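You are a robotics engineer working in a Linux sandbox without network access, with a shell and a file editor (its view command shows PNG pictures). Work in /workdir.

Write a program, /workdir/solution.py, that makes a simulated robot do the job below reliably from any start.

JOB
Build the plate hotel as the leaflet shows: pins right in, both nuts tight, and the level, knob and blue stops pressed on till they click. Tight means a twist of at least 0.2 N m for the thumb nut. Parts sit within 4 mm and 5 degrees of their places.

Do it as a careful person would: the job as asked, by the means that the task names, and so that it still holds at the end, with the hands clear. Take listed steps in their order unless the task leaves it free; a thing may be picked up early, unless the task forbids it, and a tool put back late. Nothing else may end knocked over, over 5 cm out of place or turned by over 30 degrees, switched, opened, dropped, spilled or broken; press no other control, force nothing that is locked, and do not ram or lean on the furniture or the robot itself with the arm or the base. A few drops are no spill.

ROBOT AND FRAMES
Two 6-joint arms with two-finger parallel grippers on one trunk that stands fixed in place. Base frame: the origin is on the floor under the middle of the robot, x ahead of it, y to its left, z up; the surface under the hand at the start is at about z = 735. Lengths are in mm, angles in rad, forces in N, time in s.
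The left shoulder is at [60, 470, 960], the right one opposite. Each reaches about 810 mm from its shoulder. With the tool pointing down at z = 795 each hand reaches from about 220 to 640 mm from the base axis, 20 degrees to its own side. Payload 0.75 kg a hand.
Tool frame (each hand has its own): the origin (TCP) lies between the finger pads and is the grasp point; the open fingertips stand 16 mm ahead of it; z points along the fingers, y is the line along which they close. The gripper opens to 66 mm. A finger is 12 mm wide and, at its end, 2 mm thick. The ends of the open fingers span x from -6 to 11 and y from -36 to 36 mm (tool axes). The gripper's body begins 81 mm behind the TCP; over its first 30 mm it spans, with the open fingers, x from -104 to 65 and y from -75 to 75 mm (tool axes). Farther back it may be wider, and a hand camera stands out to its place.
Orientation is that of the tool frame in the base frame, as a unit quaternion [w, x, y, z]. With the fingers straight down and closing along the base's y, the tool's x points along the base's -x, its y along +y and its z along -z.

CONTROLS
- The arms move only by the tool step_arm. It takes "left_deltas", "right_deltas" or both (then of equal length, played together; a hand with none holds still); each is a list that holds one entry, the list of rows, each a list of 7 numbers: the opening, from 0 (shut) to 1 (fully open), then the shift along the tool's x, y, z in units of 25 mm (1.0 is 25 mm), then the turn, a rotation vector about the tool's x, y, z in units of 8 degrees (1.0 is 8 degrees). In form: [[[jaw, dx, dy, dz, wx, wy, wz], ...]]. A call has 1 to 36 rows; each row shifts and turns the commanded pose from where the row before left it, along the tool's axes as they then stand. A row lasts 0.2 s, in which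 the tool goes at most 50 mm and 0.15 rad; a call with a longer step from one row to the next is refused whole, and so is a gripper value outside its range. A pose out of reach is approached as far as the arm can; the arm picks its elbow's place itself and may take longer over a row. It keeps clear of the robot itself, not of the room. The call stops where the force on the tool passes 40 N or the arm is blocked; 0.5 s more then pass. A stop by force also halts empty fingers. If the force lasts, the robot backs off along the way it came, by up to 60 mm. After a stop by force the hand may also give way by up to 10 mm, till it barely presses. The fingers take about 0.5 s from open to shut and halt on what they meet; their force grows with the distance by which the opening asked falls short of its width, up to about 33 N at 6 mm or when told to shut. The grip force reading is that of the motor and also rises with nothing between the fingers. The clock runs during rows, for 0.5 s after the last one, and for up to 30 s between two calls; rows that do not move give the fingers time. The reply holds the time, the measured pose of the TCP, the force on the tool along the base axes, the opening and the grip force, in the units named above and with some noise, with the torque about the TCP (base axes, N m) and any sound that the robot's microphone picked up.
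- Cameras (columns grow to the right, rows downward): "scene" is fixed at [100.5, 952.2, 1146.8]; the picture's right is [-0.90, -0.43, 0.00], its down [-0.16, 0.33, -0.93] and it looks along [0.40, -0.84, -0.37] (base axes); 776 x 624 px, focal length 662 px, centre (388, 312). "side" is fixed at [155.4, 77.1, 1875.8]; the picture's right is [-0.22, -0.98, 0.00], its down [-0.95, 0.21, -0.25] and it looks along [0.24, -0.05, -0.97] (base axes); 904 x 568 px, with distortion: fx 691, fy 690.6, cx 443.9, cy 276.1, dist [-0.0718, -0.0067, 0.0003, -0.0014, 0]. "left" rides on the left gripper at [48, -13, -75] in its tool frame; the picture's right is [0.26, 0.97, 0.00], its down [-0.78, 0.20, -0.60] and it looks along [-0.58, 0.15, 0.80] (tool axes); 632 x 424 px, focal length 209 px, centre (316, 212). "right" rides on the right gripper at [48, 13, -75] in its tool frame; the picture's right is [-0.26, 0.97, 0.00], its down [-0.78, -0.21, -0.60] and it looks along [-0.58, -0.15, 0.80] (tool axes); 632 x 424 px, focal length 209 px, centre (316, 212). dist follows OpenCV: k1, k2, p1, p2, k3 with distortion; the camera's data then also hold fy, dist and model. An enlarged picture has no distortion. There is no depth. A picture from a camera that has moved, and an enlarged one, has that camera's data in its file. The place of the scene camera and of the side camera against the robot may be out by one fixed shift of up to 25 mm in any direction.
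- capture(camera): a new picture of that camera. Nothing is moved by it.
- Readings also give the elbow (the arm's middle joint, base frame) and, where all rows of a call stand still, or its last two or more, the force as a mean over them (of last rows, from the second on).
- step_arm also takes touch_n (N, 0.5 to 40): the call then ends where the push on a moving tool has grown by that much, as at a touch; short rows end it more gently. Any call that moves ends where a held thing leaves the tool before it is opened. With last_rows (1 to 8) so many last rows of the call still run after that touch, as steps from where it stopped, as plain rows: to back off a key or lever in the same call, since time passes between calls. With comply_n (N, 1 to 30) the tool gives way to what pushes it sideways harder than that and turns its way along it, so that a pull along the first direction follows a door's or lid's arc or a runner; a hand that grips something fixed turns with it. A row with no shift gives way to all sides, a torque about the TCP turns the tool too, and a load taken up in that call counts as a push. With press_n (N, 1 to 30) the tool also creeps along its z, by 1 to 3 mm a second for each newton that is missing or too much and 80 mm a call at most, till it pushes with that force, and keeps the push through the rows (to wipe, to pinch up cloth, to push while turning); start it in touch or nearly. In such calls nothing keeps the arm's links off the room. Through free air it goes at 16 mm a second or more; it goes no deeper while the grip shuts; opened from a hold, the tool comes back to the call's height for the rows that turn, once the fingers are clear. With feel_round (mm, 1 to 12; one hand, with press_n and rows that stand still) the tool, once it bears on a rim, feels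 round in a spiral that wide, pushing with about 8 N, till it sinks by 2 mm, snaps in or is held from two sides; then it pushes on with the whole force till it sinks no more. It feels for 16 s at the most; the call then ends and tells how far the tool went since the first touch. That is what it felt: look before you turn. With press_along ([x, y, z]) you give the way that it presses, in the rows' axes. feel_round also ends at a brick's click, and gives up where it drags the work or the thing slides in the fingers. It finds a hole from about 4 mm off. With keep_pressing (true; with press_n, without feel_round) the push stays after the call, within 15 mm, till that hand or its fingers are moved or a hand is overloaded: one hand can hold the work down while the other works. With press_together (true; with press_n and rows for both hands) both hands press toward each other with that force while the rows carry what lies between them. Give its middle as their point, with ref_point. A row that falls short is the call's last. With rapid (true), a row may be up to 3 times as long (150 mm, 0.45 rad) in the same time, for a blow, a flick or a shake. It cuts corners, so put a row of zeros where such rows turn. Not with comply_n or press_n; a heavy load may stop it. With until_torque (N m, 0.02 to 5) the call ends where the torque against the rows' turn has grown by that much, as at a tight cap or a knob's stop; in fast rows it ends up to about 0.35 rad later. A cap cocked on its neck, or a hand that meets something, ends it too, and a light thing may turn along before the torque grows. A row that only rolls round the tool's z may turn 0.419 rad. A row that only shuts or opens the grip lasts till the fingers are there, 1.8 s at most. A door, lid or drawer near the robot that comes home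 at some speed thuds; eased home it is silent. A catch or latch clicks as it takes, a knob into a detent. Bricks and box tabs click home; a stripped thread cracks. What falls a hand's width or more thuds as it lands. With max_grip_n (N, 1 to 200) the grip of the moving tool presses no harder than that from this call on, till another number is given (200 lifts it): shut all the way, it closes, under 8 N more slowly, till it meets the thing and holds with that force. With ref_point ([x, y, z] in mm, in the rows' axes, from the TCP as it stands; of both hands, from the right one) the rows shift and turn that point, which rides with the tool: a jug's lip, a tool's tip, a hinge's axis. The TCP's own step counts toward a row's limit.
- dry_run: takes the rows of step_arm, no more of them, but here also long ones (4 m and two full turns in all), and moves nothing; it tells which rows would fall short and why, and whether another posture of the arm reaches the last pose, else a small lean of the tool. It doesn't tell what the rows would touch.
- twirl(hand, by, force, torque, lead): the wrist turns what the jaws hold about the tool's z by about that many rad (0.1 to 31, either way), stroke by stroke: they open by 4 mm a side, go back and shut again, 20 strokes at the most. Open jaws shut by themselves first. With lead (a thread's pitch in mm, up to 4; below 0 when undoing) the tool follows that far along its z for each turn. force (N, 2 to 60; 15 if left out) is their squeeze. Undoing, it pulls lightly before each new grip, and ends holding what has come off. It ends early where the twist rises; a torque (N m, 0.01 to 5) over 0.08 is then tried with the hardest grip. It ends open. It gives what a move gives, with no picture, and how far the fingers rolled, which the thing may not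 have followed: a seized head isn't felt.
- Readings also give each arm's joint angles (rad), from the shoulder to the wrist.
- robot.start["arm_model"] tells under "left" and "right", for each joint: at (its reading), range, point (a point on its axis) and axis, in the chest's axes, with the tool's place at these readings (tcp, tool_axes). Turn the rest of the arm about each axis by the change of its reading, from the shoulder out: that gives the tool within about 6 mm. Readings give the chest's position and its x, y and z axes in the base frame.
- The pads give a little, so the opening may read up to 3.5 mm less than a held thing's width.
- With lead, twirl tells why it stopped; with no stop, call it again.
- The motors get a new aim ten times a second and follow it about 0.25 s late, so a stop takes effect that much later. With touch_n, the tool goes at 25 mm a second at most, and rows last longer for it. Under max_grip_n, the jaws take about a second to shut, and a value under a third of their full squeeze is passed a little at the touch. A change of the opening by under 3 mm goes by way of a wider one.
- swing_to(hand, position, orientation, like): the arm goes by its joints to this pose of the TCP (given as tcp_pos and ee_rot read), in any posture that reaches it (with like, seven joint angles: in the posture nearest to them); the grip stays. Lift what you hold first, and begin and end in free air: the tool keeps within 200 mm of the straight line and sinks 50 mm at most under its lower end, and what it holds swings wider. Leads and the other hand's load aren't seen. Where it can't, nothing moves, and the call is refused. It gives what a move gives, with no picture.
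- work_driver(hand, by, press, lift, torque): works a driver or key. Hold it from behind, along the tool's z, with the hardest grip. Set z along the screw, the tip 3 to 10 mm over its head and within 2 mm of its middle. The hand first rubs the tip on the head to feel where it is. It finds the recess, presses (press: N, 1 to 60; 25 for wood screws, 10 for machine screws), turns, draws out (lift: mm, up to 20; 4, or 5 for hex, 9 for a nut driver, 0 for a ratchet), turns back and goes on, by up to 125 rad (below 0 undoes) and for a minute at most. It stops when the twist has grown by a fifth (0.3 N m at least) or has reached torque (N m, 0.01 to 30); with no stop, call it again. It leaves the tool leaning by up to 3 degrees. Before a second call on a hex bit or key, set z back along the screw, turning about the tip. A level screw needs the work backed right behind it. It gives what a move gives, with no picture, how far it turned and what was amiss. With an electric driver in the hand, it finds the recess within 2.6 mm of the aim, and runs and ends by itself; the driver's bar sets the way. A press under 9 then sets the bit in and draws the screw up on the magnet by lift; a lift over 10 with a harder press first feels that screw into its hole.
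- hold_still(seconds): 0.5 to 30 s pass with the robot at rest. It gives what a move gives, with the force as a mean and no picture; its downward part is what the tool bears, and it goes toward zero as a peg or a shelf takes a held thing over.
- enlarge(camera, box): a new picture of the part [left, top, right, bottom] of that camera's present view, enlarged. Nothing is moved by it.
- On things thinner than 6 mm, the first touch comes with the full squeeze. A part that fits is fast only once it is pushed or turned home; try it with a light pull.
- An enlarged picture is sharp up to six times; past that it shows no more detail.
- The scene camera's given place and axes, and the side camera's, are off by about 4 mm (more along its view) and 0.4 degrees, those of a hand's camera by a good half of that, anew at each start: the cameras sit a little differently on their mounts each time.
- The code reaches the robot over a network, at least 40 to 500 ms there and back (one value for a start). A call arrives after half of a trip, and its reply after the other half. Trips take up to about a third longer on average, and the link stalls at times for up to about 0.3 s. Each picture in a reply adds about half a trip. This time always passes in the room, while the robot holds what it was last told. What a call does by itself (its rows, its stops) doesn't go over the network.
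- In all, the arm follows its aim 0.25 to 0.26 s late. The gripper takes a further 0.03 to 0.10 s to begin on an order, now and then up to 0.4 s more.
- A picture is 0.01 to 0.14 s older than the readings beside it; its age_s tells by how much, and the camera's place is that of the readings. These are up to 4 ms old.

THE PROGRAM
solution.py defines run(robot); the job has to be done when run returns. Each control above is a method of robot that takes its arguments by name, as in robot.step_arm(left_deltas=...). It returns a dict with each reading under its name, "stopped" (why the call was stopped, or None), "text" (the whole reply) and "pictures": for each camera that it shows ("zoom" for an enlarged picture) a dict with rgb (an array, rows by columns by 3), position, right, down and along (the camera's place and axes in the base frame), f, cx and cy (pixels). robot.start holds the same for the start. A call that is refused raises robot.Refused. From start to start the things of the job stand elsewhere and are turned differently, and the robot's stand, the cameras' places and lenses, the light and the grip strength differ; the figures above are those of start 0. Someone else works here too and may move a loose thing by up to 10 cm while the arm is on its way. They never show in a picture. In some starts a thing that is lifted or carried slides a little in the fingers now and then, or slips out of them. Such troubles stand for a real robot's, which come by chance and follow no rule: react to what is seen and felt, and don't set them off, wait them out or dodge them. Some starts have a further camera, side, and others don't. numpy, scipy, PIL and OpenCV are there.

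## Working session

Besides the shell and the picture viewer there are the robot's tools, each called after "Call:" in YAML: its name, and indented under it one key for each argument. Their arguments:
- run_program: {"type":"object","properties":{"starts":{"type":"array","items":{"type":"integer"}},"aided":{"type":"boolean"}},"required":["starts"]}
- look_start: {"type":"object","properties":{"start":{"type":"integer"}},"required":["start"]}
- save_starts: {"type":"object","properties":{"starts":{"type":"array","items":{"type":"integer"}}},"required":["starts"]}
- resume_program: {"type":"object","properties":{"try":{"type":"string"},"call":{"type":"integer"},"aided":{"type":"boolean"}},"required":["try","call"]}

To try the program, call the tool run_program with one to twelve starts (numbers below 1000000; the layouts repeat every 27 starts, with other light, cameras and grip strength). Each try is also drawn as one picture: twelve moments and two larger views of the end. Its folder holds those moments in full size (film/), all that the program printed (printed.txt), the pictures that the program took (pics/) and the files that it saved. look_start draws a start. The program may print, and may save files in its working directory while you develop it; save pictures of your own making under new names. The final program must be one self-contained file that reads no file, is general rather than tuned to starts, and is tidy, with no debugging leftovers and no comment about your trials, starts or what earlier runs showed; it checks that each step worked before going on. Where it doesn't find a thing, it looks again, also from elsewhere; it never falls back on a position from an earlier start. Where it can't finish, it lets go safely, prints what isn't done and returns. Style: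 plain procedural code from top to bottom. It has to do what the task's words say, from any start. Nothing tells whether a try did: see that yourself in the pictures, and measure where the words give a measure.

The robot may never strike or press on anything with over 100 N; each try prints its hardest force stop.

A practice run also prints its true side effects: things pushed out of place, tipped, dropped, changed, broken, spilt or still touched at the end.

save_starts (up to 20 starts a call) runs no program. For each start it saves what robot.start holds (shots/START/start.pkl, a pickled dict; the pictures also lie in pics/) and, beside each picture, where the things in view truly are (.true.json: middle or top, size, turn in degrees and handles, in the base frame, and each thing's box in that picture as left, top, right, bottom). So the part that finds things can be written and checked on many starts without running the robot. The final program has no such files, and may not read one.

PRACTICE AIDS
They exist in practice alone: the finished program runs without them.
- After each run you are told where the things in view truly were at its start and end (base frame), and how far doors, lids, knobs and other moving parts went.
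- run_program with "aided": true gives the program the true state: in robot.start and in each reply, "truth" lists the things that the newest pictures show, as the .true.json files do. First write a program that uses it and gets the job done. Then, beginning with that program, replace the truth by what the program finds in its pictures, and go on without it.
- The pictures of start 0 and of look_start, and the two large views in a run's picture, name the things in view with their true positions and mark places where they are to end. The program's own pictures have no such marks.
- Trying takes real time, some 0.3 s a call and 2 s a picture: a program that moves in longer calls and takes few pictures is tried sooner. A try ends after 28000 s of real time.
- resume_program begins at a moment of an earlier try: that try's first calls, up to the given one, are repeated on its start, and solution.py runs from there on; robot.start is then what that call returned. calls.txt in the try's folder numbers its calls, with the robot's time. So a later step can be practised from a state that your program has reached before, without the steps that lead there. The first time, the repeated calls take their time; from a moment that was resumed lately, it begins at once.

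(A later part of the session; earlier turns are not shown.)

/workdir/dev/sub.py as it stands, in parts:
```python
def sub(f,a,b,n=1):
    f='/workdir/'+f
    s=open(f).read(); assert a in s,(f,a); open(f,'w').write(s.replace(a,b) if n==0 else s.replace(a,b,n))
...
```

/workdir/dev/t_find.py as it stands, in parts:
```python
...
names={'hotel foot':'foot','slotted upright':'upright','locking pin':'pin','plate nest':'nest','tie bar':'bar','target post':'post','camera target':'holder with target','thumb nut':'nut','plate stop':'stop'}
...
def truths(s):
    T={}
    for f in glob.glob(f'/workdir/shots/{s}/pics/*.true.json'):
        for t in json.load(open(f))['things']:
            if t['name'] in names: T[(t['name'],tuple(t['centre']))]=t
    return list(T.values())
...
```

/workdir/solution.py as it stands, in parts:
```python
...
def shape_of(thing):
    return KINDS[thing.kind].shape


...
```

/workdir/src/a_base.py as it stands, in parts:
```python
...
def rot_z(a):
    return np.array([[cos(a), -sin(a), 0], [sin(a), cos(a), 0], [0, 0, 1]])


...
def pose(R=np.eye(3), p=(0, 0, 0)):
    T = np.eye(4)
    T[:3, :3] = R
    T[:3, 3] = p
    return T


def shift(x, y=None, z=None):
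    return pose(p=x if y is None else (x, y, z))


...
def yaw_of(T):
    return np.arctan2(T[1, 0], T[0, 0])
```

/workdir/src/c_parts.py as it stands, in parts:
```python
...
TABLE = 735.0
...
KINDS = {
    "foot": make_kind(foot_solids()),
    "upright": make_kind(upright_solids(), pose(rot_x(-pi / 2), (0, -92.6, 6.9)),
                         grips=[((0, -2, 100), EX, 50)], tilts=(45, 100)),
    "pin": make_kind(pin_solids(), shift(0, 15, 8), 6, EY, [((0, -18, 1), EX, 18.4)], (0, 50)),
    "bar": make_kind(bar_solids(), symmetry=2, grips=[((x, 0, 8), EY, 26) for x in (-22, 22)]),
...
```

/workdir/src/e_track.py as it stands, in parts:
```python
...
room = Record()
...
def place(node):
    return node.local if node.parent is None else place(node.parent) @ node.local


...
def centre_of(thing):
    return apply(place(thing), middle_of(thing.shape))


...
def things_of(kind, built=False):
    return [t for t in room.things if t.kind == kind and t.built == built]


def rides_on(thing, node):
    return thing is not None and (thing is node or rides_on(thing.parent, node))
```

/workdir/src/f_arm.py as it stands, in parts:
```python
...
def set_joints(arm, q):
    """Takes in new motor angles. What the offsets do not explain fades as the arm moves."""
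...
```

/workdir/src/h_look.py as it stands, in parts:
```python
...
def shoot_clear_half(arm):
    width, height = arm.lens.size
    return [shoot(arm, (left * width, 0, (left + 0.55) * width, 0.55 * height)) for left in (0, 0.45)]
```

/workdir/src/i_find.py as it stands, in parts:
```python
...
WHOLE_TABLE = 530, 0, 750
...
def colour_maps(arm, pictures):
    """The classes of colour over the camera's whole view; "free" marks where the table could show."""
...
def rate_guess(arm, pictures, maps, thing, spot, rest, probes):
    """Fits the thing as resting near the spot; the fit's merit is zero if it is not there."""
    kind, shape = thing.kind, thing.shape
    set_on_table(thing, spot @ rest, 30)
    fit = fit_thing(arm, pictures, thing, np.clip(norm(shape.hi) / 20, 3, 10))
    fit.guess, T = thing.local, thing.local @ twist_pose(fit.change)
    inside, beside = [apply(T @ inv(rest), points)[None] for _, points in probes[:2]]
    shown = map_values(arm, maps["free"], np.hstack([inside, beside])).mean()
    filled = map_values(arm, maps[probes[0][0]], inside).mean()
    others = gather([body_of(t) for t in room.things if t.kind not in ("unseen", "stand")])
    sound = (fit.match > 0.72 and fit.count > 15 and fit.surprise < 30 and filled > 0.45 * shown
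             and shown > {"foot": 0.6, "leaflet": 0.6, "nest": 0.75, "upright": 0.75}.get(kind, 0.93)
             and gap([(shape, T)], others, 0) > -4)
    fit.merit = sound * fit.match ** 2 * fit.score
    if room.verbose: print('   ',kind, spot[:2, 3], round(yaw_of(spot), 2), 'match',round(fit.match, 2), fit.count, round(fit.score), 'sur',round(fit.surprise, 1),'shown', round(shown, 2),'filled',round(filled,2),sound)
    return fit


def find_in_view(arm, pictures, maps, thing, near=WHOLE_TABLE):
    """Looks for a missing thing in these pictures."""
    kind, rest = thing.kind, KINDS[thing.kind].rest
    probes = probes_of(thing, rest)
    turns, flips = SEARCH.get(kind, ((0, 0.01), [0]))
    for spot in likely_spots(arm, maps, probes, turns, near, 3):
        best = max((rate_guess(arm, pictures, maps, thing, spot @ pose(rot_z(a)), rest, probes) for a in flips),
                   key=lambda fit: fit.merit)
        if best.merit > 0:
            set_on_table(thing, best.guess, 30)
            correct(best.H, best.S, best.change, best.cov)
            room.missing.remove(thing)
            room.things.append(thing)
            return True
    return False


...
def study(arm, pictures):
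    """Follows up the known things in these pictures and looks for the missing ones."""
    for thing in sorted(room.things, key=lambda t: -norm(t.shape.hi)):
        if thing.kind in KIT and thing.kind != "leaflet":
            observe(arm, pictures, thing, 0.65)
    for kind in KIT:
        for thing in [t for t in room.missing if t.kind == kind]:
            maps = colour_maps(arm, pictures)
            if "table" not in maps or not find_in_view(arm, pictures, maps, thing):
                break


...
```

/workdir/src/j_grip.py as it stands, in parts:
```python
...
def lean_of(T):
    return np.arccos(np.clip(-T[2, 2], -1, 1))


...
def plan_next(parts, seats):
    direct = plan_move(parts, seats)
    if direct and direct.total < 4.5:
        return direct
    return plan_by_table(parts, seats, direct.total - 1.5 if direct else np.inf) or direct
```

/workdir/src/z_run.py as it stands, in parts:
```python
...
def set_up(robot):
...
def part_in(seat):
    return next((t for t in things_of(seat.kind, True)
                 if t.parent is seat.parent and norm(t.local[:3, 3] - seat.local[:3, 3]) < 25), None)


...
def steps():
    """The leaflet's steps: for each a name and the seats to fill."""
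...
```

```bash
cd /workdir; cat src/k_work.py src/l_nut.py src/z_run.py
```

```text
# ---------------------------------------------------------------- keeping track of things that stray

def look_over(arm, points, margin):
    """The camera's whole view and, if the points fill little of it, an enlargement of them."""
    part = frame_round(arm, points, margin)
    return [shoot(arm)] + ([] if part is None else [shoot(arm, part)])


def play_of(thing):
    """The covariance by which the thing may stray without being noticed."""
    if thing.parent is None:
        return spread_at(upright_frame(thing), [1.5, 1.5, 0.05, 0.001, 0.001, 0.015])
    if any(thing.parent is arm.tool for arm in room.arms):
        return spread_at(inv(thing.local) @ shift(PAD), [1.5, 0.1, 1.5, 0.006, 0.06, 0.006])
    return spread_at(shift(leading_end(thing.kind)), [0.4, 0.4, 0.6, 0.015, 0.015, 0.015])


def follow_up(arm, pictures, thing, least=0.6):
    """Observes a thing that may have strayed, and takes it to have strayed no more than it must."""
    before, fits = room.cov, []
    for scale in (0.08, 1, 3.5):
        room.cov = before.copy()
        for loose in [t for t in room.things if rides_on(thing, t) and t is not thing] + [thing]:
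            loosen(loose, play_of(loose) * scale ** 2)
        fit = fit_thing(arm, pictures, thing, thorough=scale > 1)
        if fit.count < 12 and scale < 1:
            room.cov = before
            return None
        if fit.match >= least and fit.surprise < 25:
            fits.append((fit, room.cov))
    for fit, room.cov in fits:
        if fit.score > 0.95 * max(other.score for other, _ in fits):
            correct(fit.H, fit.S, fit.change, fit.cov)
            return True
    room.cov = before
    return False


def look_at(arm, thing, margin=12):
    """Whether the thing shows about where it is believed to be; None if that is out of sight."""
    return follow_up(arm, look_over(arm, apply(place(thing), skin_of(thing.shape)), margin), thing)


def look_again(arm, thing):
    """Looks for a thing that has just been missed: where it was, then on the table round that."""
    middle = centre_of(thing)
    for distance, leans in (200, (0, 15, 30, 45)), (330, (0, 15, 30)), (260, (30, 45)):
        if go_and_view(arm, middle, distance, leans):
            if thing in room.things and look_at(arm, thing):
                return True
            if not thing.built and thing in room.things:
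                lose(thing)
            if thing in room.missing:
                pictures = shoot_clear_half(arm)
                if find_in_view(arm, pictures, colour_maps(arm, pictures), thing, (*middle[:2], 170)):
                    return True
    if thing in room.things:
        lose(thing)
    return False


# ---------------------------------------------------------------- taking a part

def steer(arm, goal, point=PAD, tolerance=0.7, tries=3):
    """Brings the tool to the goal, till this point of it is within the tolerance."""
    for _ in range(tries):
        if norm(apply(goal, point) - apply(place(arm.tool), point)) > tolerance and not glide(arm, goal):
            return False
    return True


def holds(arm, width):
    return max(width - 5, 1.2) < arm.width < width + 4


def close_on(arm, part, grip, width):
    """Shuts the fingers; they centre and square the part between them."""
    set_jaw(arm, 0)
    if not holds(arm, width):
        return False
    if part.shape is TARGET_IN_HOLDER:
        add_thing("holder", None, place(part))
        part.shape = KINDS["target"].shape
    hand_over(part, arm.tool)
    part.built = False
    pads = inv(part.local) @ shift(PAD)
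    loosen(part, spread_at(pads, [0.3, 2.5, 0.3, 0.04, 0.01, 0.06]))
    measure(part, arm.tool, inv(grip), spread_at(pads, [30, 0.15, 30, 0.006, 1, 0.006]))
    return True


def let_go(arm, width):
    """Opens the fingers, leaves what they held where it is and backs away."""
    set_jaw(arm, min(width + SPARE - 2, OPEN))
    return any(glide(arm, place(arm.tool) @ shift(0, 0, -distance)) for distance in (50, 30))


def grasp(plan, approach):
    """Grips the part where it is, coming by these joint angles."""
    arm, part = plan.arm, plan.part
    park(other_arm(arm))
    arm.jaw = min(plan.width + SPARE, OPEN)
    if not travel(arm, approach):
        return False
    if not look_at(arm, part):
        look_again(arm, part)
        return False
    grip = plan.pick.symmetry @ plan.grip
    goal = place(part) @ grip
    if glide(arm, goal @ shift(0, 0, -12), 14) and steer(arm, goal, PAD, 1.2) and close_on(arm, part, grip, plan.width):
        return True
    let_go(arm, plan.width)
    return False


def take(plan):
    if not grasp(plan, plan.pick.path[1]):
        return False
    glide(plan.arm, shift(0, 0, 45) @ place(plan.arm.tool))
    look_at(plan.arm, plan.part, 8)
    return True


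# ---------------------------------------------------------------- fitting a part

SNAP_FITS = "knob", "stop", "level"


def tool_at(plan, offset):
    """The tool's pose that holds the part at this offset from its seat."""
    return seat_pose(plan.seat) @ shift(offset) @ plan.put.symmetry @ inv(plan.part.local @ plan.pick.symmetry)


def offset_of(plan):
    """Where the part's leading end is, from where it belongs."""
    tip = leading_end(plan.part.kind)
    return apply(inv(seat_pose(plan.seat)) @ place(plan.part), tip) - tip


def still_out(plan):
    return -offset_of(plan) @ plan.seat.way


def way_in_hand(plan):
    return (inv(place(plan.arm.tool)) @ seat_pose(plan.seat))[:3, :3] @ plan.seat.way


def has_snapped():
    return max(room.heard.rfind("snap"), room.heard.rfind("click")) > room.heard.rfind("pop")


def has_entered(plan):
    return still_out(plan) < plan.seat.depth - 3 and norm(np.cross(offset_of(plan), plan.seat.way)) < 6


def is_home(plan):
    home = seat_pose(plan.seat) @ plan.put.symmetry @ inv(plan.pick.symmetry)
    tilt = turn_vector(inv(home) @ place(plan.part)) * (1 - np.abs(plan.seat.way) * (len(KINDS[plan.seat.kind].turns) > 2))
    return norm(offset_of(plan)) < 4 and still_out(plan) < 2.5 and norm(tilt) < radians(6)


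def look_at_fit(plan):
    """Looks at the part's leading end and at the mouth of its seat. False if either isn't there."""
    arm, part, seat = plan.arm, plan.part, plan.seat
    tip = leading_end(part.kind)
    points = [apply(place(part), tip), apply(seat_pose(seat), tip - seat.depth * seat.way)]
    pictures = look_over(arm, points, np.clip(norm(part.shape.hi - part.shape.lo) / 1.5, 22, 34))
    return False not in [follow_up(arm, pictures, thing) for thing in (part, seat.parent)]


def search_pattern(way):
    """Offsets across the way, from the middle outward."""
    a, b = [axis for axis in np.eye(3) if axis @ way == 0]
    rings = (0, 2), (1.2, 5), (2.3, 5)
    return [r * (a * cos(2.4 * k + r) + b * sin(2.4 * k + r)) for r, count in rings for k in range(count)]


def sink_to_mouth(plan, aside):
    """Brings the part just short of the mouth in short steps, so that no joint turns back."""
    seat, corrections = plan.seat, 0
    for _ in range(6):
        above = still_out(plan) - seat.depth
        corrections += above < 4.5
        if corrections > 2 or (corrections and norm(np.cross(offset_of(plan) - aside, seat.way)) < 0.7):
            break
        height = min(above - 0.3, max(3.5, 0.55 * above))
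        glide(plan.arm, tool_at(plan, aside - seat.way * (seat.depth + height)))


def enter(plan, aside, feel):
    """Tries to bring the part's leading end into the mouth of its seat, if need be by feel."""
    arm, seat = plan.arm, plan.seat
    glide(arm, tool_at(plan, aside - seat.way * (seat.depth + 11)))
    look_at_fit(plan)
    sink_to_mouth(plan, aside)
    if holds(arm, plan.width):
        bear_on(arm, line_to(arm, tool_at(plan, aside - seat.way * (seat.depth - 7)), 2.5) or [arm.q])
        if not has_entered(plan):
            relax(arm)
            if feel:
                command(arm, [arm.aim], press_n=4, feel_round=4, press_along=way_in_hand(plan).tolist())
                stand_easy(arm)
        look_at_fit(plan)


def push_home(plan):
    """Slides the entered part to the end of its way and presses it there, a snap fit till it clicks."""
    arm, seat = plan.arm, plan.seat
    snaps = seat.kind in SNAP_FITS
    bear_on(arm, line_to(arm, tool_at(plan, seat.way * 2), 5) or [arm.q])
    for newtons in (8, 13, 18, 23, 27) if snaps else (seat.force,):
        if not (snaps and has_snapped()):
            force = way_in_hand(plan) * newtons
            press(arm, np.r_[force, np.cross(PAD, force)])
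    relax(arm)
    look_at_fit(plan)
    return has_snapped() if snaps else is_home(plan)


def insert(plan):
    """Brings the held part home from the stage, or from where it already is in its seat."""
    room.heard = ""
    for count, aside in enumerate(search_pattern(plan.seat.way)):
        if count or not has_entered(plan):
            enter(plan, aside, count % 2 and len(KINDS[plan.seat.kind].turns) == 24)
        if not holds(plan.arm, plan.width):
            return False
        if has_entered(plan) and push_home(plan):
            return True
    for offset in -plan.seat.way * (plan.seat.depth + 8), plan.seat.stage:
        glide(plan.arm, tool_at(plan, offset))
    return False


def carry(plan):
    """Takes the held part to the stage of its seat."""
    for _ in range(3):
        stage = joints_for(plan.arm, tool_at(plan, plan.seat.stage))
        arrived = stage is not None and travel(plan.arm, stage)
        if arrived or not holds(plan.arm, plan.width):
            break
    return arrived and holds(plan.arm, plan.width)


def release(plan):
    """Leaves the part in its seat, and looks whether it stays there."""
    arm, part, seat = plan.arm, plan.part, plan.seat
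    hand_over(part, seat.parent)
    part.built, part.plan = seat.parent is not None, plan
    home = seat.local @ plan.put.symmetry @ inv(plan.pick.symmetry)
    if part.built:
        loosen(part, play_of(part))
        measure(part, seat.parent, home, play_of(part))
    else:
        set_on_table(part, shift(*part.local[:2, 3] - home[:2, 3], 0) @ home, 3)
    let_go(arm, plan.width)
    if not look_at(arm, part):
        look_again(arm, part)


def set_down(plan):
    """Lowers the held part onto its spot on the table."""
    arm, way = plan.arm, plan.seat.way
    look_at(arm, plan.part, 8)
    steer(arm, tool_at(plan, -4 * way))
    bear_on(arm, line_to(arm, tool_at(plan, 3 * way), 3) or [arm.q])
    relax(arm)
    release(plan)


def give_up(plan):
    """Gets rid of a part that did not go in: puts it on the table, or looks where it has fallen."""
    arm, part = plan.arm, plan.part
    room.letdowns += [plan.pick.poses[0], plan.put.poses[0]]
    obstacles, grip = gather(surroundings(arm)), inv(part.local @ plan.pick.symmetry)
    for plan.seat in free_spots(part) if holds(arm, plan.width) else ():
        plan.put = best_of(seat_options(arm, plan.seat, grip), lambda option: crowding(arm, option, plan.width, obstacles))
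        if plan.put and carry(plan):
            return set_down(plan)
        if not holds(arm, plan.width):
            break
    hand_over(part, None)
    part.local[2, 3] = TABLE
    lose(part)
    let_go(arm, plan.width)
    look_again(arm, part)


def move_part(plan):
    """Takes a part to its seat, or to a spot on the table."""
    if not take(plan):
        room.letdowns.append(plan.pick.poses[0])
    elif not carry(plan):
        give_up(plan)
    elif plan.seat.parent is None:
        set_down(plan)
    elif (look_at_fit(plan) or look_at_fit(plan)) and insert(plan):
        release(plan)
    else:
        give_up(plan)


def press_in_again(part):
    """Grips a part that is in its seat and pushes it home once more."""
    plan = part.plan
    approach = joints_for(plan.arm, place(part) @ plan.pick.symmetry @ plan.grip @ shift(0, 0, -50))
    if approach is not None and grasp(plan, approach):
        (release if insert(plan) else give_up)(plan)
# ---------------------------------------------------------------- screwing a nut down
# The hand cannot reach the studs from straight above. It leans, and swings round the stud in strokes.

NUT_DOWN, NUT_WIDTH, PITCH, TIGHT = 195.2, 26, 1.0, 0.27


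def stroke_for(arm, stud, grip, obstacles):
    """The longest run of clockwise turns of this grip about the stud that the arm can swing through."""
    best, run, last = [], [], None
    for angle in -np.arange(80) * radians(7.5):
        q = joints_for(arm, stud @ pose(rot_z(angle)) @ grip)
        if q is not None:
            bodies = arm_bodies(arm, q, NUT_WIDTH + SPARE)
            if awkwardness(q) > 0.9 or gap(bodies[2:4], obstacles, 12) < 12 or gap(bodies[:2], obstacles, 1) < 1:
                q = None
        if q is None or (run and np.abs(q - last).max() > 0.3):
            run = []
        if q is not None:
            run, last = run + [angle], q
        best = max(best, run[:20], key=len)
    return best


def plan_stroke(nut):
    """The arm, the grip and the turns that give the longest stroke."""
    stud = place(nut.parent) @ shift(0, 0, NUT_DOWN)
    obstacles = gather([body_of(t) for t in room.things if t is not nut])
    return max((Record(arm=arm, grip=grip, turns=stroke_for(arm, stud, grip, obstacles))
                for arm in room.arms for grip, _ in grips_of("nut") if lean_of(grip) < radians(48)),
               key=lambda stroke: len(stroke.turns) - lean_of(stroke.grip))


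def swing(stroke, nut, turns, lower=0):
    """The joint angles for these turns of the grip about the stud; the last step is slowed."""
    stud = place(nut.parent) @ shift(0, 0, nut.local[2, 3] - lower)
    turns = [*turns[:-1], *np.interp([0.55, 0.85, 1], [0, 1], turns[-2:])]
    path = [joints_for(stroke.arm, stud @ pose(rot_z(angle)) @ stroke.grip) for angle in turns]
    return [q for q in path if q is not None] or [stroke.arm.q]


def height_of_nut(arm, nut):
    """Looks at the nut. Returns how far it stands above the tie bar, or None if it is not on the stud."""
    pictures = look_over(arm, [centre_of(nut)], 35)
    loosen(nut, np.diag([0, 0, 0.4, 0, 0, 0]))
    seen = [follow_up(arm, pictures, thing) for thing in (things_of("bar", True)[0], nut.parent, nut)]
    return nut.local[2, 3] - NUT_DOWN if seen[2] else None


def screw_down(nut):
    """Turns the nut till it sits on the bar and twice in a row resists with the tight torque."""
    stroke = plan_stroke(nut)
    arm, turns, stalls, height = stroke.arm, stroke.turns, 0, None
    park(other_arm(arm))
    arm.jaw = NUT_WIDTH + SPARE
    if len(turns) < 5 or not (travel(arm, swing(stroke, nut, turns[1::-1], -22)[-1])):
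        return False
    height_of_nut(arm, nut)
    glide(arm, true_pose(arm, swing(stroke, nut, turns[1::-1])[-1]))
    for count in range(int(16 * pi / PITCH / (turns[0] - turns[-1])) + 15):
        if count % 5 == 0 or stalls or height is None:
            height = height_of_nut(arm, nut)
        steer(arm, true_pose(arm, swing(stroke, nut, turns[1::-1])[-1]), PAD, 2.5, 2)
        set_jaw(arm, 0)
        before, gripped = place(arm.tool), holds(arm, NUT_WIDTH)
        steps = np.arange(turns[0], turns[-1], -0.04)[1:25] if stalls else turns[1:]
        free = not gripped or bear_on(arm, swing(stroke, nut, steps, 1.5), until_torque=TIGHT)
        turned = norm(turn_vector(inv(before) @ place(arm.tool)))
        nut.local[2, 3] = max(NUT_DOWN, nut.local[2, 3] - PITCH * turned / (2 * pi))
        stalls = 0 if free else stalls + 1
        set_jaw(arm, NUT_WIDTH + SPARE)
        if not gripped or (stalls > 1 and height is not None and height < 1.8) or stalls > 5:
            break
        back = [angle for angle in turns[::-1] if turns[0] - angle < turned - 0.05]
        follow(arm, swing(stroke, nut, [turns[0] - turned] + back + turns[:1] * (not back)))
    glide(arm, place(arm.tool) @ shift(0, 0, -40))
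    nut.tight = gripped and 1 < stalls <= 5
# ---------------------------------------------------------------- the job

def set_up(robot):
    vars(room).update(robot=robot, cov=np.zeros((0, 0)), nodes=[], things=[], missing=[], heard="", letdowns=[],
                      chance=np.random.RandomState(0), verbose=0)
    stand = add_thing("stand", None, np.eye(4), [0.1, 0.1, 12, 0.002, 0.002, 0.001])
    room.arms = [add_arm(name, stand, robot.start) for name in ("left", "right")]
    for arm in room.arms:
        calibrate_camera(arm, make_picture(robot.start["pictures"][arm.name]))
    for kind, count in KIT.items():
        for _ in range(count):
            lose(add_thing(kind, None, np.eye(4)))
    next(t for t in room.missing if t.kind == "target").shape = TARGET_IN_HOLDER


def part_in(seat):
    return next((t for t in things_of(seat.kind, True)
                 if t.parent is seat.parent and norm(t.local[:3, 3] - seat.local[:3, 3]) < 25), None)


def is_done(part):
    """Whether a part that has been put in needs no more work."""
    return part.tight if part.kind == "nut" else part.kind in SNAP_FITS or is_home(part.plan)


def fill(seats):
    """Fits a part into each of the seats. Returns whether that worked."""
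    kind = seats[0].kind
    for _ in range(8 * len(seats)):
        unfinished = [part for part in map(part_in, seats) if part and not is_done(part)]
        empty = [seat for seat in seats if not part_in(seat)]
        if unfinished:
            (screw_down if kind == "nut" else press_in_again)(unfinished[0])
        elif empty:
            look_for([kind])
            plan = things_of(kind) and plan_next(things_of(kind), empty)
            if not plan:
                return False
            move_part(plan)
        else:
            return True
    return False


def steps():
    """The leaflet's steps: for each a name and the seats to fill."""
    foot = things_of("foot")[0]
    yield "uprights", [make_seat("upright", foot, (x, 75.8, 14), 40, 8) for x in (-60, 60)]
    pins = [make_seat("pin", foot, (x, 61.8, 34), 29, 8, EY) for x in (-60, 60)]
    yield "pins", pins
    yield "tie bar", [make_seat("bar", foot, (0, 75.8, 199.2), 23, 5)]
    uprights = things_of("upright", True)
    yield "thumb nuts", [make_seat("nut", upright, (0, 0, NUT_DOWN + 6.8), 6, 3) for upright in uprights]
    yield "knob", [make_seat("knob", things_of("bar", True)[0], (0, 0, 10), 12, 20)]
    for pin in things_of("pin", True):
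        press_in_again(pin)
    yield "pins", pins
    for name, height in ("lower", 49.9), ("upper", 120.2):
        yield name + " nests", [make_seat("nest", u, (0, -94.1, height), 21.8, 4, aside=-25 * EY) for u in uprights]
        yield name + " stops", [make_seat("stop", nest, (0, -74.6, 29.8), 10, 20) for nest in things_of("nest", True)]
    yield "post", [make_seat("post", foot, (138, -59.8, 14), 16, 10)]
    yield "level", [make_seat("level", foot, (-135.3, -59.8, 14), 6, 20)]
    yield "camera target", [make_seat("target", things_of("post", True)[0], (0, 0, 44), 14, 4)]


def build():
    for name, seats in steps():
        if not fill(seats):
            print("Not done:", name, "and the steps after it.")
            return


def run(robot):
    set_up(robot)
    survey()
    build()
    for arm in room.arms:
        park(arm)
```

```bash
cd /workdir; cat dev/harness.py dev/mk.sh dev/lg.sh dev/build.py dev/t_plan.py dev/t_find.py dev/ov.py dev/load.py dev/sub.py
```

```text
# ================= development harness
import pickle as _pk, time as _time, os as _os, re as _re, sys as _sys
np.set_printoptions(precision=2,suppress=True,linewidth=250)
class _Bot:
    def __init__(s,r,n=0): s.r=r;s.n=n;s.start=r.start;s.Refused=r.Refused;s.t=0;s.last=None
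    def __getattr__(s,k):
        f=getattr(s.r,k)
        def g(**kw):
            o=f(**kw);s.n+=1;s.t=o.get('clock',s.t)
            if k not in('capture','enlarge'):
                s.last=o
                extra=[l for l in o['text'].split('\n') if l.strip() and not _re.match(r'(clock|left_|right_|chest|(left|right) joints allow)',l)]
                if o.get('stopped') or extra: LOG('   reply',k,o.get('stopped'),extra)
            return o
        return g
_logf=None;_depth=[0];_ims=[]
def LOG(*a):
    global _logf
    if _logf is None: _logf=open('log.txt','a')
    print(f'[{room.robot.n} {room.robot.t:.0f}]',' '*_depth[0],*a,file=_logf,flush=True)
def CK(tag=''):
    d={k:v for k,v in vars(room).items() if k!='robot'}
    _pk.dump(d,open(f'ck_{room.robot.n}.pkl','wb'));LOG('CHECKPOINT',room.robot.n,tag)
def _wrap(name,pre=None,post=None):
    f=globals().get(name)
    if f is None: return
    def g(*a,**k):
        c=pre(*a,**k) if pre else None
        _depth[0]+=1
        try: r=f(*a,**k)
        finally: _depth[0]-=1
        if post: post(r,c,*a,**k)
        return r
    globals()[name]=g
def _draw(arm,p,things):
    im=(255*(p.rgb/255.)**0.75).astype(np.uint8).copy();c=place(arm.camera)
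    for t in things:
        T=inv(c)@place(t);S=edges_in_view([p],[(t.shape,np.eye(4))],T,blockers_for(arm,t,c),7)
        if len(S):
            w=edge_equations([p],S,T,1)[2]
            for u,ww in zip(project(p,apply(T,S[:,:3])),w): cv2.circle(im,(int(u[0]*8),int(u[1]*8)),7,(0,255,0) if ww>0.4 else (255,0,0),-1,cv2.LINE_AA,3)
    return im
_seen={}
def _post_fu(r,c,arm,pictures,thing,*a,**k):
    Z=inv(c)@relative(thing,arm.camera)[0];m=middle_of(thing.shape)
    f=_lastfits[-3:]
    LOG('see',thing.kind,r,'moved',(place(thing)[:3,:3]@(apply(Z,m)-m)).round(1),round(np.degrees(norm(turn_vector(Z))),1),'n',f[0].count,' '.join(f'{x.match:.2f}/{x.score:.0f}/{x.surprise:.0f}' for x in f));_lastfits.clear()
    n=room.robot.n
    if _seen.get('n')!=n: _seen.update(n=n,things=[])
    _seen['things'].append(thing)
    if thing.kind in DUMP:
        _os.makedirs('obs',exist_ok=True);p=pictures[-1]
        _pk.dump((cv2.imencode('.png',p.rgb)[1],p.f,p.centre,relative(thing,arm.camera)[0],[(next((k for k in KINDS if KINDS[k].shape is s),-1 if s is FINGERS[-1] else 1 if s is FINGERS[1] else None),T,m) for s,T,m in blockers_for(arm,thing,place(arm.camera))],r),open(f'obs/{thing.kind}_{n:04d}.pkl','wb'))
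    if OVERLAYS:
        _os.makedirs('ov',exist_ok=True)
        cv2.imwrite(f'ov/{n:04d}.jpg',np.hstack([_draw(arm,p,_seen['things']) for p in pictures])[...,::-1],[1,88])
_lastfits=[]
def _showplan(plan):
    f=lambda o:f"lean {np.degrees(lean_of(o.poses[0])):.0f} az {np.degrees(np.arctan2(o.poses[0][1,2],o.poses[0][0,2])):.0f} cam {'low' if o.poses[0][2,0]<0 else 'top'} c {o.cost:.1f}+{o.total-o.cost:.1f}"
    return f"{plan.part.kind}@{centre_of(plan.part)[:2].round()} {plan.arm.name} -> {seat_pose(plan.seat)[:3,3].round()} | pick {f(plan.pick)} | put {f(plan.put)} | total {plan.total:.1f}"
_cur={}
def _off():
    p=_cur.get('plan')
    return (f'off {offset_of(p).round(1)} rot {np.degrees(turn_vector(inv(seat_pose(p.seat)@p.put.symmetry)@place(p.part)@p.pick.symmetry)).round(1)} w {p.arm.width:.1f} F {np.array(room.robot.last[p.arm.name+"_force"]).round()} Mz {room.robot.last[p.arm.name+"_moment"][2]}' if p and p.part.parent is p.arm.tool and norm(offset_of(p))<100 else '')
def _post_follow(r,c,arm,path):
    a,b=true_pose(arm,path[-1]),place(arm.tool)
    LOG('follow',arm.name[0],'' if r else 'STOPPED',len(path),'miss',(b[:3,3]-a[:3,3]).round(1),_off())
    _pk.dump((arm.name,c,path,arm.q,arm.strain,room.robot.last[arm.name+'_force'],room.robot.last[arm.name+'_moment'],room.robot.t,[t.kind for t in load_of(arm)]),open('moves.pkl','ab'))
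def instrument():
    _wrap('fit_thing',None,lambda r,c,*a,**k:_lastfits.append(r))
    _wrap('follow_up',lambda arm,p,t,*a,**k:relative(t,arm.camera)[0],_post_fu)
    _wrap('plan_next',lambda *a:(CK(a[0][0].kind),_time.process_time())[1],lambda r,c,*a:(LOG('PLAN',r and _showplan(r),f'{_time.process_time()-c:.1f}s'),_cur.update(plan=r)))
    _wrap('plan_stroke',lambda n:CK('screw'),lambda r,c,n:LOG('STROKE',r.arm.name,len(r.turns),np.degrees(lean_of(r.grip))))
    _wrap('press_in_again',lambda p:(CK('again'),_cur.update(plan=p.plan)))
    _wrap('follow',lambda arm,p:(arm.q,arm.aim-arm.q),_post_follow)
    for n in ('bear_on','press','relax','set_jaw'): _wrap(n,None,lambda r,c,arm,*a,n=n,**k:_sys._getframe(2).f_code.co_name in('follow','relax') or LOG(n,r,f'w {arm.width:.1f}',_off()))
    for n in ('take','grasp','carry','insert','push_home','look_for','look_again','survey','screw_down','height_of_nut','give_up','press_in_again','is_done','release'): _wrap(n,None,lambda r,c,*a,n=n,**k:LOG(n.upper(),r))
    for n in ('travel','glide'): _wrap(n,None,lambda r,c,*a,n=n,**k:r or LOG(n,'FAILED'))
    _wrap('study',None,lambda r,c,*a:LOG('study missing',[t.kind for t in room.missing]))
_s0=steps;UPTO=99
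def steps():
    for k,s in enumerate(_s0()):
        if k>=UPTO: return
        yield s
_run0=run
def run(robot):
    import traceback
    instrument();bot=_Bot(robot)
    try:
        if RESUME:
            vars(room).update(_pk.load(open(RESUME,'rb')));bot.n=int(_re.findall(r'ck_(\d+)',RESUME)[0]);room.robot=bot
            for a in room.arms:
                if not hasattr(a,'goal'):
                    sg,bd=sag_and_band(a.q);a.strain=np.clip((a.lead-np.array([0, -15.5, -7, 0, 0, 0]) / 1e3)/a.band,-1,1);a.goal=a.q;a.aim=a.q+sg+bd*a.strain
            for t in room.things+room.missing:
                t.shape=TARGET_IN_HOLDER if t.kind=='target' and len(t.shape.corners)>1 else KINDS[t.kind].shape
            q0=[a.q for a in room.arms];take_reply(robot.start)
            for a,q in zip(room.arms,q0):
                if np.abs(a.q-q).max()>0.012: LOG('RESUME DIFFERS',a.name,a.q-q);stand_easy(a)
            EXPERIMENT()
        else:
            room.robot=bot;_run0(bot)
    except SystemExit: pass
    except Exception: print(traceback.format_exc()[-900:])
    CK('end');print('calls',bot.n,'t',round(bot.t),'built',sum(t.built for t in room.things))
EXPERIMENT=lambda:build()
DUMP=();RESUME=None;OVERLAYS=True
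#!/bin/bash
# usage: dev/mk.sh [checkpoint.pkl] [extra python text]
cd /workdir
echo "RESUME=$( [ -n "$1" ] && echo "'/workdir/runs/$1'" || echo None )" > /tmp/cfg.py
echo "$2" >> /tmp/cfg.py
python dev/build.py dev/harness.py /tmp/cfg.py
#!/bin/bash
cut -c1-210 /workdir/runs/$1*/log.txt | grep -v "follow . *[0-9]* miss \[[^]]*\] *$" | grep -v -e LOOK_FOR -e set_jaw -e "study missing"
import sys,glob
def source(): return '\n\n\n'.join(open(f).read().strip('\n') for f in sorted(glob.glob('/workdir/src/*.py')))+'\n'
if __name__=='__main__':
    s=source()
    for f in sys.argv[1:]: s+='\n\n'+open(f).read()
    open('/workdir/solution.py','w').write(s);compile(s,'solution.py','exec');print(len(s.split('\n')),'lines')
exec(open('dev/t_find.py').read().split("if __name__")[0])
def world(s,foot=None):
    st=pickle.load(open(f'shots/{s}/start.pkl','rb'));set_up(Record(start=st))
    for a in room.arms: set_joints(a,np.array([-0.25, -0.6, 1.9, 0, 1.3, 0]))
    for t in truths(s):
        k=names[t['name']];c=t['centre'];R=rot_z(radians(t['yaw']))
        if k=='foot' and foot: c=foot;R=rot_z(-pi/2)
        m=[u for u in room.missing if u.kind==k]
        if not m: continue
        T=pose(R,(c[0],c[1],TABLE))@KINDS[k].rest;m[0].local=T
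        m[0].local=shift(*(np.array(c)-centre_of(m[0]))[:2],0)@T
        room.missing.remove(m[0]);room.things.append(m[0])
    for k,p in(('knob',(530,440)),('level',(610,390)),('leaflet',(680,270)),('stop',(660,-230)),('stop',(640,-340))):
        m=[u for u in room.missing if u.kind==k]
        if m: m[0].local=pose(rot_z(-pi/2),(*p,TABLE))@KINDS[k].rest;room.missing.remove(m[0]);room.things.append(m[0])
def show(plan):
    a=plan.arm;f=lambda o:f"lean {np.degrees(lean_of(o.poses[0])):.0f} az {np.degrees(np.arctan2(o.poses[0][1,2],o.poses[0][0,2])):.0f} cam {'low' if o.poses[0][2,0]<0 else 'top'} c {o.cost:.1f}+{o.total-o.cost:.1f}"
    return f"{plan.part.kind} {a.name} | pick {f(plan.pick)} | put {f(plan.put)} | total {plan.total:.1f}"
def sim(s,verbose,foot=None):
    world(s,foot);F=things_of('foot')[0];F.built=True;log=[]
    def do(seats):
        out=[];seats=list(seats)
        while seats:
            k=seats[0].kind;parts=things_of(k)
            if not parts: log.append(k+':none');return out
            t=time.time();plan=plan_next(parts,seats)
            if plan and plan.seat.parent is None:
                log.append(f'{k}:via({time.time()-t:.0f}s)');room.log.append(1);plan.part.local=plan.seat.local
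                if verbose: print('via',plan.seat.local[:2,3].round(),show(plan),round(time.time()-t,1),'s')
                continue
            if plan is None: part,seat=parts[0],seats[0];log.append(f'{k}:FAIL@{centre_of(part)[:2].round()},{np.degrees(yaw_of(place(part))):.0f}')
            else:
                part,seat=plan.part,plan.seat
                if plan.total>4: log.append(f'{k}:{plan.total:.1f}')
                if verbose: print(show(plan),round(time.time()-t,1),'s')
            part.parent,part.local,part.built=seat.parent,seat.local,True
            seats=[x for x in seats if x is not seat];out.append(part)
        return out
    ups=do([make_seat('upright',F,(x,75.8,14),40,10) for x in(-60,60)])
    do([make_seat('pin',F,(x,61.8,34),29,10,EY) for x in(-60,60)])
    bar=do([make_seat('bar',F,(0,75.8,199.2),23,5)])
    do([make_seat('nut',u,(0,0,195.2),13,5) for u in ups])
    do([make_seat('knob',bar[0],(0,0,10),12,20)])
    for p in(71.7,142):
        ns=do([make_seat('nest',u,(0,-93.1,p-21.8),21.8,5,aside=-25*EY) for u in ups])
        do([make_seat('stop',n,(0,-74.6,29.8),10,20) for n in ns])
    post=do([make_seat('post',F,(138,-59.8,14),16,10)])
    do([make_seat('level',F,(-135.3,-59.8,14),6,20)])
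    for h in things_of('holder with target'): h.kind='holder';add_thing('target',h,shift(0,0,6))
    if post: do([make_seat('target',post[0],(0,0,44),14,5)])
    print(s,place(F)[:2,3].round(),round(np.degrees(yaw_of(place(F)))),log,flush=True)
if __name__=='__main__':
    for s in sys.argv[2:]: sim(s,int(sys.argv[1]))
exec(open('dev/load.py').read())
names={'hotel foot':'foot','slotted upright':'upright','locking pin':'pin','plate nest':'nest','tie bar':'bar','target post':'post','camera target':'holder with target','thumb nut':'nut','plate stop':'stop'}
def load_view(o):
    name,qs,ws,pics=o
    for a,q,w in zip(room.arms,qs,ws): set_joints(a,q);a.width=w
    for p in pics: p.tone=np.log(cv2.GaussianBlur(p.rgb.astype(np.float32), (0, 0), 0.7) + 25)
    return [a for a in room.arms if a.name==name][0],pics
def overlay(arm,p,s=1):
    c=place(arm.camera)
    return draw([p],[([(shape_of(t),np.eye(4))],inv(c)@place(t),blockers_for(arm,t,c)) for t in room.things if t.kind not in('stand','unseen')],s=s,gamma=1)
def truths(s):
    T={}
    for f in glob.glob(f'/workdir/shots/{s}/pics/*.true.json'):
        for t in json.load(open(f))['things']:
            if t['name'] in names: T[(t['name'],tuple(t['centre']))]=t
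    return list(T.values())
def compare(s):
    T=truths(s);out=[]
    for t in room.things:
        c=[u for u in T if names[u['name']]==t.kind]
        if c:
            u=min(c,key=lambda u:norm(np.array(u['centre'])-centre_of(t)));d=centre_of(t)-u['centre']
            if norm(d)<30: out.append(f"{t.kind[:4]} {d[0]:.0f},{d[1]:.0f},{np.degrees(wrap(yaw_of(place(t))-radians(u['yaw'])))*(len(KINDS[t.kind].turns)<7):.0f}")
            else: out.append(f'{t.kind}@{centre_of(t)[:2].round()}')
    print('  '+' | '.join(out))
if __name__=='__main__':
  for s in sys.argv[2:]:
    st,out=pickle.load(open(f'data/survey{s}.pkl','rb'));set_up(Record(start=st));room.verbose=int(sys.argv[1]);ims=[];t=time.time()
    for k,o in enumerate(out):
        arm,pics=load_view(o);n=len(room.things);study(arm,pics)
        if room.verbose: print(k,arm.name,[t.kind for t in room.things[n:]])
        ims+=[overlay(arm,p) for p in pics]
    print(s,round(time.time()-t),'s missing',[t.kind for t in room.missing],[np.degrees(a.offsets).round(1) for a in room.arms],room.things[0].local[2,3].round(1));compare(s)
  mont(ims,'v/a.png',cols=4,w=470)
import sys,cv2,glob,numpy as np
sys.path.insert(0,'/workdir/dev')
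from mont import mont
d=sys.argv[1];ims=[];lab=[]
for a in sys.argv[2:]:
    n=int(a.rstrip('zw'));im=cv2.imread(f'/workdir/runs/{d}/ov/{n:04d}.jpg')[...,::-1]
    T=[im[:,k:k+632] for k in range(0,im.shape[1],632)]
    if a.endswith('z'): T=T[-1:]
    if a.endswith('w'): T=T[:1]
    ims+=T;lab+=[n]*len(T)
mont(ims,'/workdir/v/a.png',cols=2 if len(ims)<=4 else 3,w=632 if len(ims)<=4 else 500,labels=lab)
import sys,glob,pickle,time,json,os
sys.path.insert(0,'/workdir/dev')
for _f in sorted(glob.glob('/workdir/src/*.py')): exec(compile(open(_f).read(),_f,'exec'))
exec(open('/workdir/dev/draw.py').read())
from mont import mont
np.set_printoptions(precision=2,suppress=True,linewidth=200)
def sub(f,a,b,n=1):
    f='/workdir/'+f
    s=open(f).read(); assert a in s,(f,a); open(f,'w').write(s.replace(a,b) if n==0 else s.replace(a,b,n))
def redef(f,name,new):
    import re
    f='/workdir/'+f
    s=open(f).read(); m=re.search(r'^def '+name+r'\(.*?(?=^\n\n(?:\S)|\Z)',s,re.S|re.M); assert m,(f,name)
    open(f,'w').write(s[:m.start()]+(new.strip('\n')+'\n' if new else '')+s[m.end()+(0 if new else 2):])
```

```bash
cd /workdir; cat > /tmp/e.py <<'EOF'
exec(open('/workdir/dev/sub.py').read())
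sub('src/i_find.py','''def find_in_view(arm, pictures, maps, thing, near=WHOLE_TABLE):
    """Looks for a missing thing in these pictures."""
    kind, rest = thing.kind, KINDS[thing.kind].rest
''','''def find_in_view(arm, pictures, thing, near=WHOLE_TABLE):
    """Looks for a missing thing in these pictures."""
    kind, rest, maps = thing.kind, KINDS[thing.kind].rest, colour_maps(arm, pictures)
    if "table" not in maps:
        return False
''')
sub('src/i_find.py','''            maps = colour_maps(arm, pictures)
            if "table" not in maps or not find_in_view(arm, pictures, maps, thing):
''','''            if not find_in_view(arm, pictures, thing):
''')
sub('src/i_find.py','''if t.kind not in ("unseen", "stand")])''','''if t.kind not in ("unseen", "stand") and not rides_on(t, thing)])''')
sub('src/k_work.py','''            if thing in room.missing:
                pictures = shoot_clear_half(arm)
                if find_in_view(arm, pictures, colour_maps(arm, pictures), thing, (*middle[:2], 170)):
                    return True
''','''            if thing in room.missing and find_in_view(arm, shoot_clear_half(arm), thing, (*middle[:2], 170)):
                return True
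''')
sub('dev/t_find.py',"'holder with target'","'target'")
sub('dev/t_find.py',"shape_of(t)","t.shape")
EOF
python /tmp/e.py
cat > dev/t_plan.py <<'EOF'
exec(open('dev/t_find.py').read().split("if __name__")[0])
def world(s,foot=None):
    st=pickle.load(open(f'shots/{s}/start.pkl','rb'));set_up(Record(start=st))
    for a in room.arms: set_joints(a,np.array([-0.25, -0.6, 1.9, 0, 1.3, 0]))
    for t in truths(s):
        k=names[t['name']];c=t['centre'];R=rot_z(radians(t['yaw']))
        if k=='foot' and foot: c=foot;R=rot_z(-pi/2)
        m=[u for u in room.missing if u.kind==k]
        if not m: continue
        T=pose(R,(c[0],c[1],TABLE))@KINDS[k].rest;m[0].local=T
        m[0].local=shift(*(np.array(c)-centre_of(m[0]))[:2],0)@T
        room.missing.remove(m[0]);room.things.append(m[0])
    for k,p in(('knob',(530,440)),('level',(610,390)),('leaflet',(680,270)),('stop',(660,-230)),('stop',(640,-340))):
        m=[u for u in room.missing if u.kind==k]
        if m: m[0].local=pose(rot_z(-pi/2),(*p,TABLE))@KINDS[k].rest;room.missing.remove(m[0]);room.things.append(m[0])
def show(plan):
    a=plan.arm;f=lambda o:f"lean {np.degrees(lean_of(o.poses[0])):.0f} az {np.degrees(np.arctan2(o.poses[0][1,2],o.poses[0][0,2])):.0f} cam {'low' if o.poses[0][2,0]<0 else 'top'} c {o.cost:.1f}+{o.total-o.cost:.1f}"
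    return f"{plan.part.kind} {a.name} | pick {f(plan.pick)} | put {f(plan.put)} | total {plan.total:.1f}"
def press_in_again(p): pass
def sim(s,verbose,foot=None):
    world(s,foot);F=things_of('foot')[0];log=[]
    for name,seats in steps():
        while any(not part_in(x) for x in seats):
            empty=[x for x in seats if not part_in(x)]
            k=seats[0].kind;parts=things_of(k)
            if not parts: log.append(k+':none');break
            t=time.time();plan=plan_next(parts,empty)
            if plan and plan.seat.parent is None:
                log.append(f'{k}:via({time.time()-t:.0f}s)');plan.part.local=plan.seat.local
                if verbose: print('via',plan.seat.local[:2,3].round(),show(plan),round(time.time()-t,1),'s')
                continue
            if plan is None: part,seat=parts[0],empty[0];log.append(f'{k}:FAIL@{centre_of(part)[:2].round()},{np.degrees(yaw_of(place(part))):.0f}')
            else:
                part,seat=plan.part,plan.seat
                if plan.total>4: log.append(f'{k}:{plan.total:.1f}')
                if verbose: print(show(plan),round(time.time()-t,1),'s')
            part.parent,part.local,part.built,part.shape=seat.parent,seat.local,True,KINDS[k].shape
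    print(s,place(F)[:2,3].round(),round(np.degrees(yaw_of(place(F)))),log,flush=True)
if __name__=='__main__':
    for s in sys.argv[2:]: sim(s,int(sys.argv[1]))
EOF
python dev/t_plan.py 1 5 | cut -c1-160; dev/mk.sh "" "DUMP=('level','post','target')"
```

```text
upright left | pick lean 23 az -86 cam low c 0.1+0.0 | put lean 68 az 0 cam top c 0.2+0.0 | total 0.5 0.1 s
upright right | pick lean 23 az 90 cam low c 0.1+0.0 | put lean 68 az 0 cam top c 0.2+0.0 | total 0.5 0.0 s
via [423. 290.] pin left | pick lean 8 az 179 cam low c 0.0+0.2 | put lean 8 az -26 cam low c 0.0+0.0 | total 0.3 1.2 s
pin left | pick lean 38 az 154 cam top c 2.1+0.7 | put lean 38 az 0 cam top c 0.1+1.0 | total 4.2 0.1 s
via [ 650. -297.] pin right | pick lean 8 az 9 cam low c 0.1+0.0 | put lean 8 az -15 cam low c 0.2+0.0 | total 0.3 0.7 s
pin right | pick lean 38 az -15 cam top c 0.4+0.1 | put lean 38 az 0 cam top c 0.1+1.0 | total 1.8 0.0 s
bar right | pick lean 38 az 83 cam top c 1.1+1.1 | put lean 38 az 90 cam top c 0.2+0.0 | total 4.0 0.1 s
nut right | pick lean 23 az -85 cam low c 0.1+0.0 | put lean 23 az 45 cam low c 0.0+0.0 | total 0.9 0.2 s
nut left | pick lean 38 az -58 cam low c 0.3+0.0 | put lean 38 az -45 cam low c 0.0+0.0 | total 1.1 0.1 s
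knob left | pick lean 45 az 105 cam low c 0.4+0.0 | put lean 45 az -60 cam low c 0.1+0.0 | total 0.6 0.1 s
nest left | pick lean 23 az 165 cam top c 0.1+0.0 | put lean 23 az 0 cam top c 0.0+0.0 | total 0.6 0.3 s
nest right | pick lean 23 az -24 cam top c 0.3+0.0 | put lean 23 az 0 cam top c 0.0+0.0 | total 1.1 0.1 s
stop left | pick lean 0 az 0 cam top c 0.0+0.0 | put lean 0 az 0 cam top c 0.0+0.4 | total 0.7 2.0 s
stop right | pick lean 8 az -15 cam top c 0.0+0.0 | put lean 8 az -105 cam top c 0.0+0.5 | total 0.9 0.9 s
nest left | pick lean 23 az 95 cam top c 0.2+0.0 | put lean 23 az 0 cam top c 0.0+0.0 | total 0.6 0.2 s
nest right | pick lean 0 az 0 cam top c 0.0+0.0 | put lean 0 az 0 cam top c 0.0+0.0 | total 1.0 0.1 s
stop left | pick lean 8 az -32 cam low c 0.0+0.0 | put lean 8 az -75 cam low c 0.0+0.6 | total 0.9 1.0 s
stop right | pick lean 23 az -0 cam top c 0.2+0.0 | put lean 23 az 105 cam top c 0.0+0.7 | total 1.3 0.3 s
post right | pick lean 30 az 114 cam low c 0.2+0.0 | put lean 30 az 90 cam low c 0.1+0.0 | total 0.5 0.2 s
level left | pick lean 38 az 60 cam top c 0.3+0.0 | put lean 38 az -105 cam top c 0.1+1.0 | total 1.7 0.4 s
target right | pick lean 8 az -4 cam low c 0.0+0.0 | put lean 8 az 90 cam low c 0.0+0.0 | total 0.1 0.1 s
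5 [455. -30.] -90 ['pin:via(1s)', 'pin:4.2', 'pin:via(1s)']
2027 lines
```

Call:
run_program:
  starts: [5,7]

```text
start 5: the program ran to its end; ended at 1870 s after 1107 calls; force stops 0; side effects: none; picture: runs/028_start5/film.png
truly, at the start (base frame, mm): hotel foot middle [455.0, -30.0, 762.0], turned -90.0 degrees; slotted upright middle [496.0, 264.0, 747.0], turned 4.0 degrees; locking pin middle [296.0, 148.0, 743.0], turned -91.0 degrees; plate nest middle [322.0, 246.0, 755.0], turned 75.0 degrees; plate nest middle [320.0, 443.0, 755.0], turned 5.0 degrees; slotted upright middle [492.0, -323.0, 747.0], turned -180.0 degrees; locking pin middle [303.0, -189.0, 743.0], turned -81.0 degrees; plate nest middle [334.0, -305.0, 755.0], turned -114.0 degrees; plate nest middle [332.0, -505.0, 755.0], turned -77.0 degrees; tie bar middle [268.0, -45.0, 746.0], turned -97.0 degrees; target post middle [485.0, -537.0, 764.0], turned -66.0 degrees; camera target middle [572.0, -422.0, 771.0], turned -4.0 degrees; thumb nut middle [617.0, 118.0, 744.0], turned -43.0 degrees; plate stop middle [570.0, 168.0, 744.0], turned -2.0 degrees; plate stop middle [586.0, 302.0, 744.0], turned -94.0 degrees; thumb nut middle [550.0, -269.0, 744.0], turned -145.0 degrees
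truly, at the end (base frame, mm): hotel foot middle [455.0, -30.0, 762.0], turned -90.0 degrees; slotted upright middle [524.0, 30.0, 853.0], turned -90.0 degrees; locking pin middle [514.0, 29.0, 768.0], turned -89.0 degrees; plate nest middle [437.0, 29.0, 816.0], turned -90.0 degrees; plate nest middle [435.0, 29.0, 886.0], turned -90.0 degrees; slotted upright middle [524.0, -90.0, 853.0], turned -90.0 degrees; locking pin middle [514.0, -90.0, 768.0], turned -91.0 degrees; plate nest middle [437.0, -90.0, 816.0], turned -90.0 degrees; plate nest middle [436.0, -90.0, 886.0], turned -90.0 degrees; tie bar middle [526.0, -31.0, 945.0], turned 90.0 degrees; target post middle [395.0, -168.0, 778.0], turned -90.0 degrees; camera target middle [395.0, -169.0, 823.0], turned 90.0 degrees; thumb nut middle [527.0, 30.0, 953.0], turned -32.0 degrees; plate stop middle [360.0, 29.0, 903.0], turned -32.0 degrees; plate stop middle [362.0, 29.0, 833.0], turned 174.0 degrees; thumb nut middle [527.0, -90.0, 953.0], turned -25.0 degrees
calls 1107 t 1870 built 19

start 7: the program ran to its end; ended at 1620 s after 1037 calls; force stops 0; side effects: none; picture: runs/028_start7/film.png
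truly, at the start (base frame, mm): hotel foot middle [455.0, -30.0, 762.0], turned -90.0 degrees; slotted upright middle [485.0, 279.0, 747.0], turned 0.0 degrees; locking pin middle [304.0, 123.0, 743.0], turned -96.0 degrees; plate nest middle [331.0, 223.0, 755.0], turned -92.0 degrees; plate nest middle [346.0, 397.0, 755.0], turned 125.0 degrees; slotted upright middle [483.0, -332.0, 747.0], turned -178.0 degrees; locking pin middle [269.0, -152.0, 743.0], turned -80.0 degrees; plate nest middle [337.0, -279.0, 755.0], turned -83.0 degrees; plate nest middle [333.0, -422.0, 755.0], turned -88.0 degrees; tie bar middle [264.0, -23.0, 746.0], turned -87.0 degrees; target post middle [323.0, -544.0, 764.0], turned 31.0 degrees; camera target middle [479.0, -499.0, 771.0], turned 32.0 degrees; thumb nut middle [572.0, 182.0, 744.0], turned 62.0 degrees; plate stop middle [614.0, 134.0, 744.0], turned -172.0 degrees; plate stop middle [569.0, 227.0, 744.0], turned 112.0 degrees; thumb nut middle [607.0, -150.0, 744.0], turned -173.0 degrees
truly, at the end (base frame, mm): hotel foot middle [455.0, -30.0, 762.0], turned -90.0 degrees; slotted upright middle [524.0, 30.0, 853.0], turned -90.0 degrees; locking pin middle [514.0, 30.0, 768.0], turned -91.0 degrees; plate nest middle [435.0, 30.0, 886.0], turned -90.0 degrees; plate nest middle [437.0, 29.0, 816.0], turned -90.0 degrees; slotted upright middle [524.0, -90.0, 853.0], turned -90.0 degrees; locking pin middle [514.0, -90.0, 768.0], turned -92.0 degrees; plate nest middle [437.0, -89.0, 816.0], turned -90.0 degrees; plate nest middle [435.0, -90.0, 886.0], turned -90.0 degrees; tie bar middle [527.0, -30.0, 945.0], turned -89.0 degrees; target post middle [395.0, -168.0, 778.0], turned -90.0 degrees; camera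 target middle [395.0, -168.0, 823.0], turned -90.0 degrees; thumb nut middle [527.0, 30.0, 953.0], turned 90.0 degrees; plate stop middle [360.0, 30.0, 903.0], turned 137.0 degrees; plate stop middle [362.0, 29.0, 833.0], turned -109.0 degrees; thumb nut middle [527.0, -90.0, 953.0], turned 142.0 degrees
calls 1037 t 1620 built 19
```

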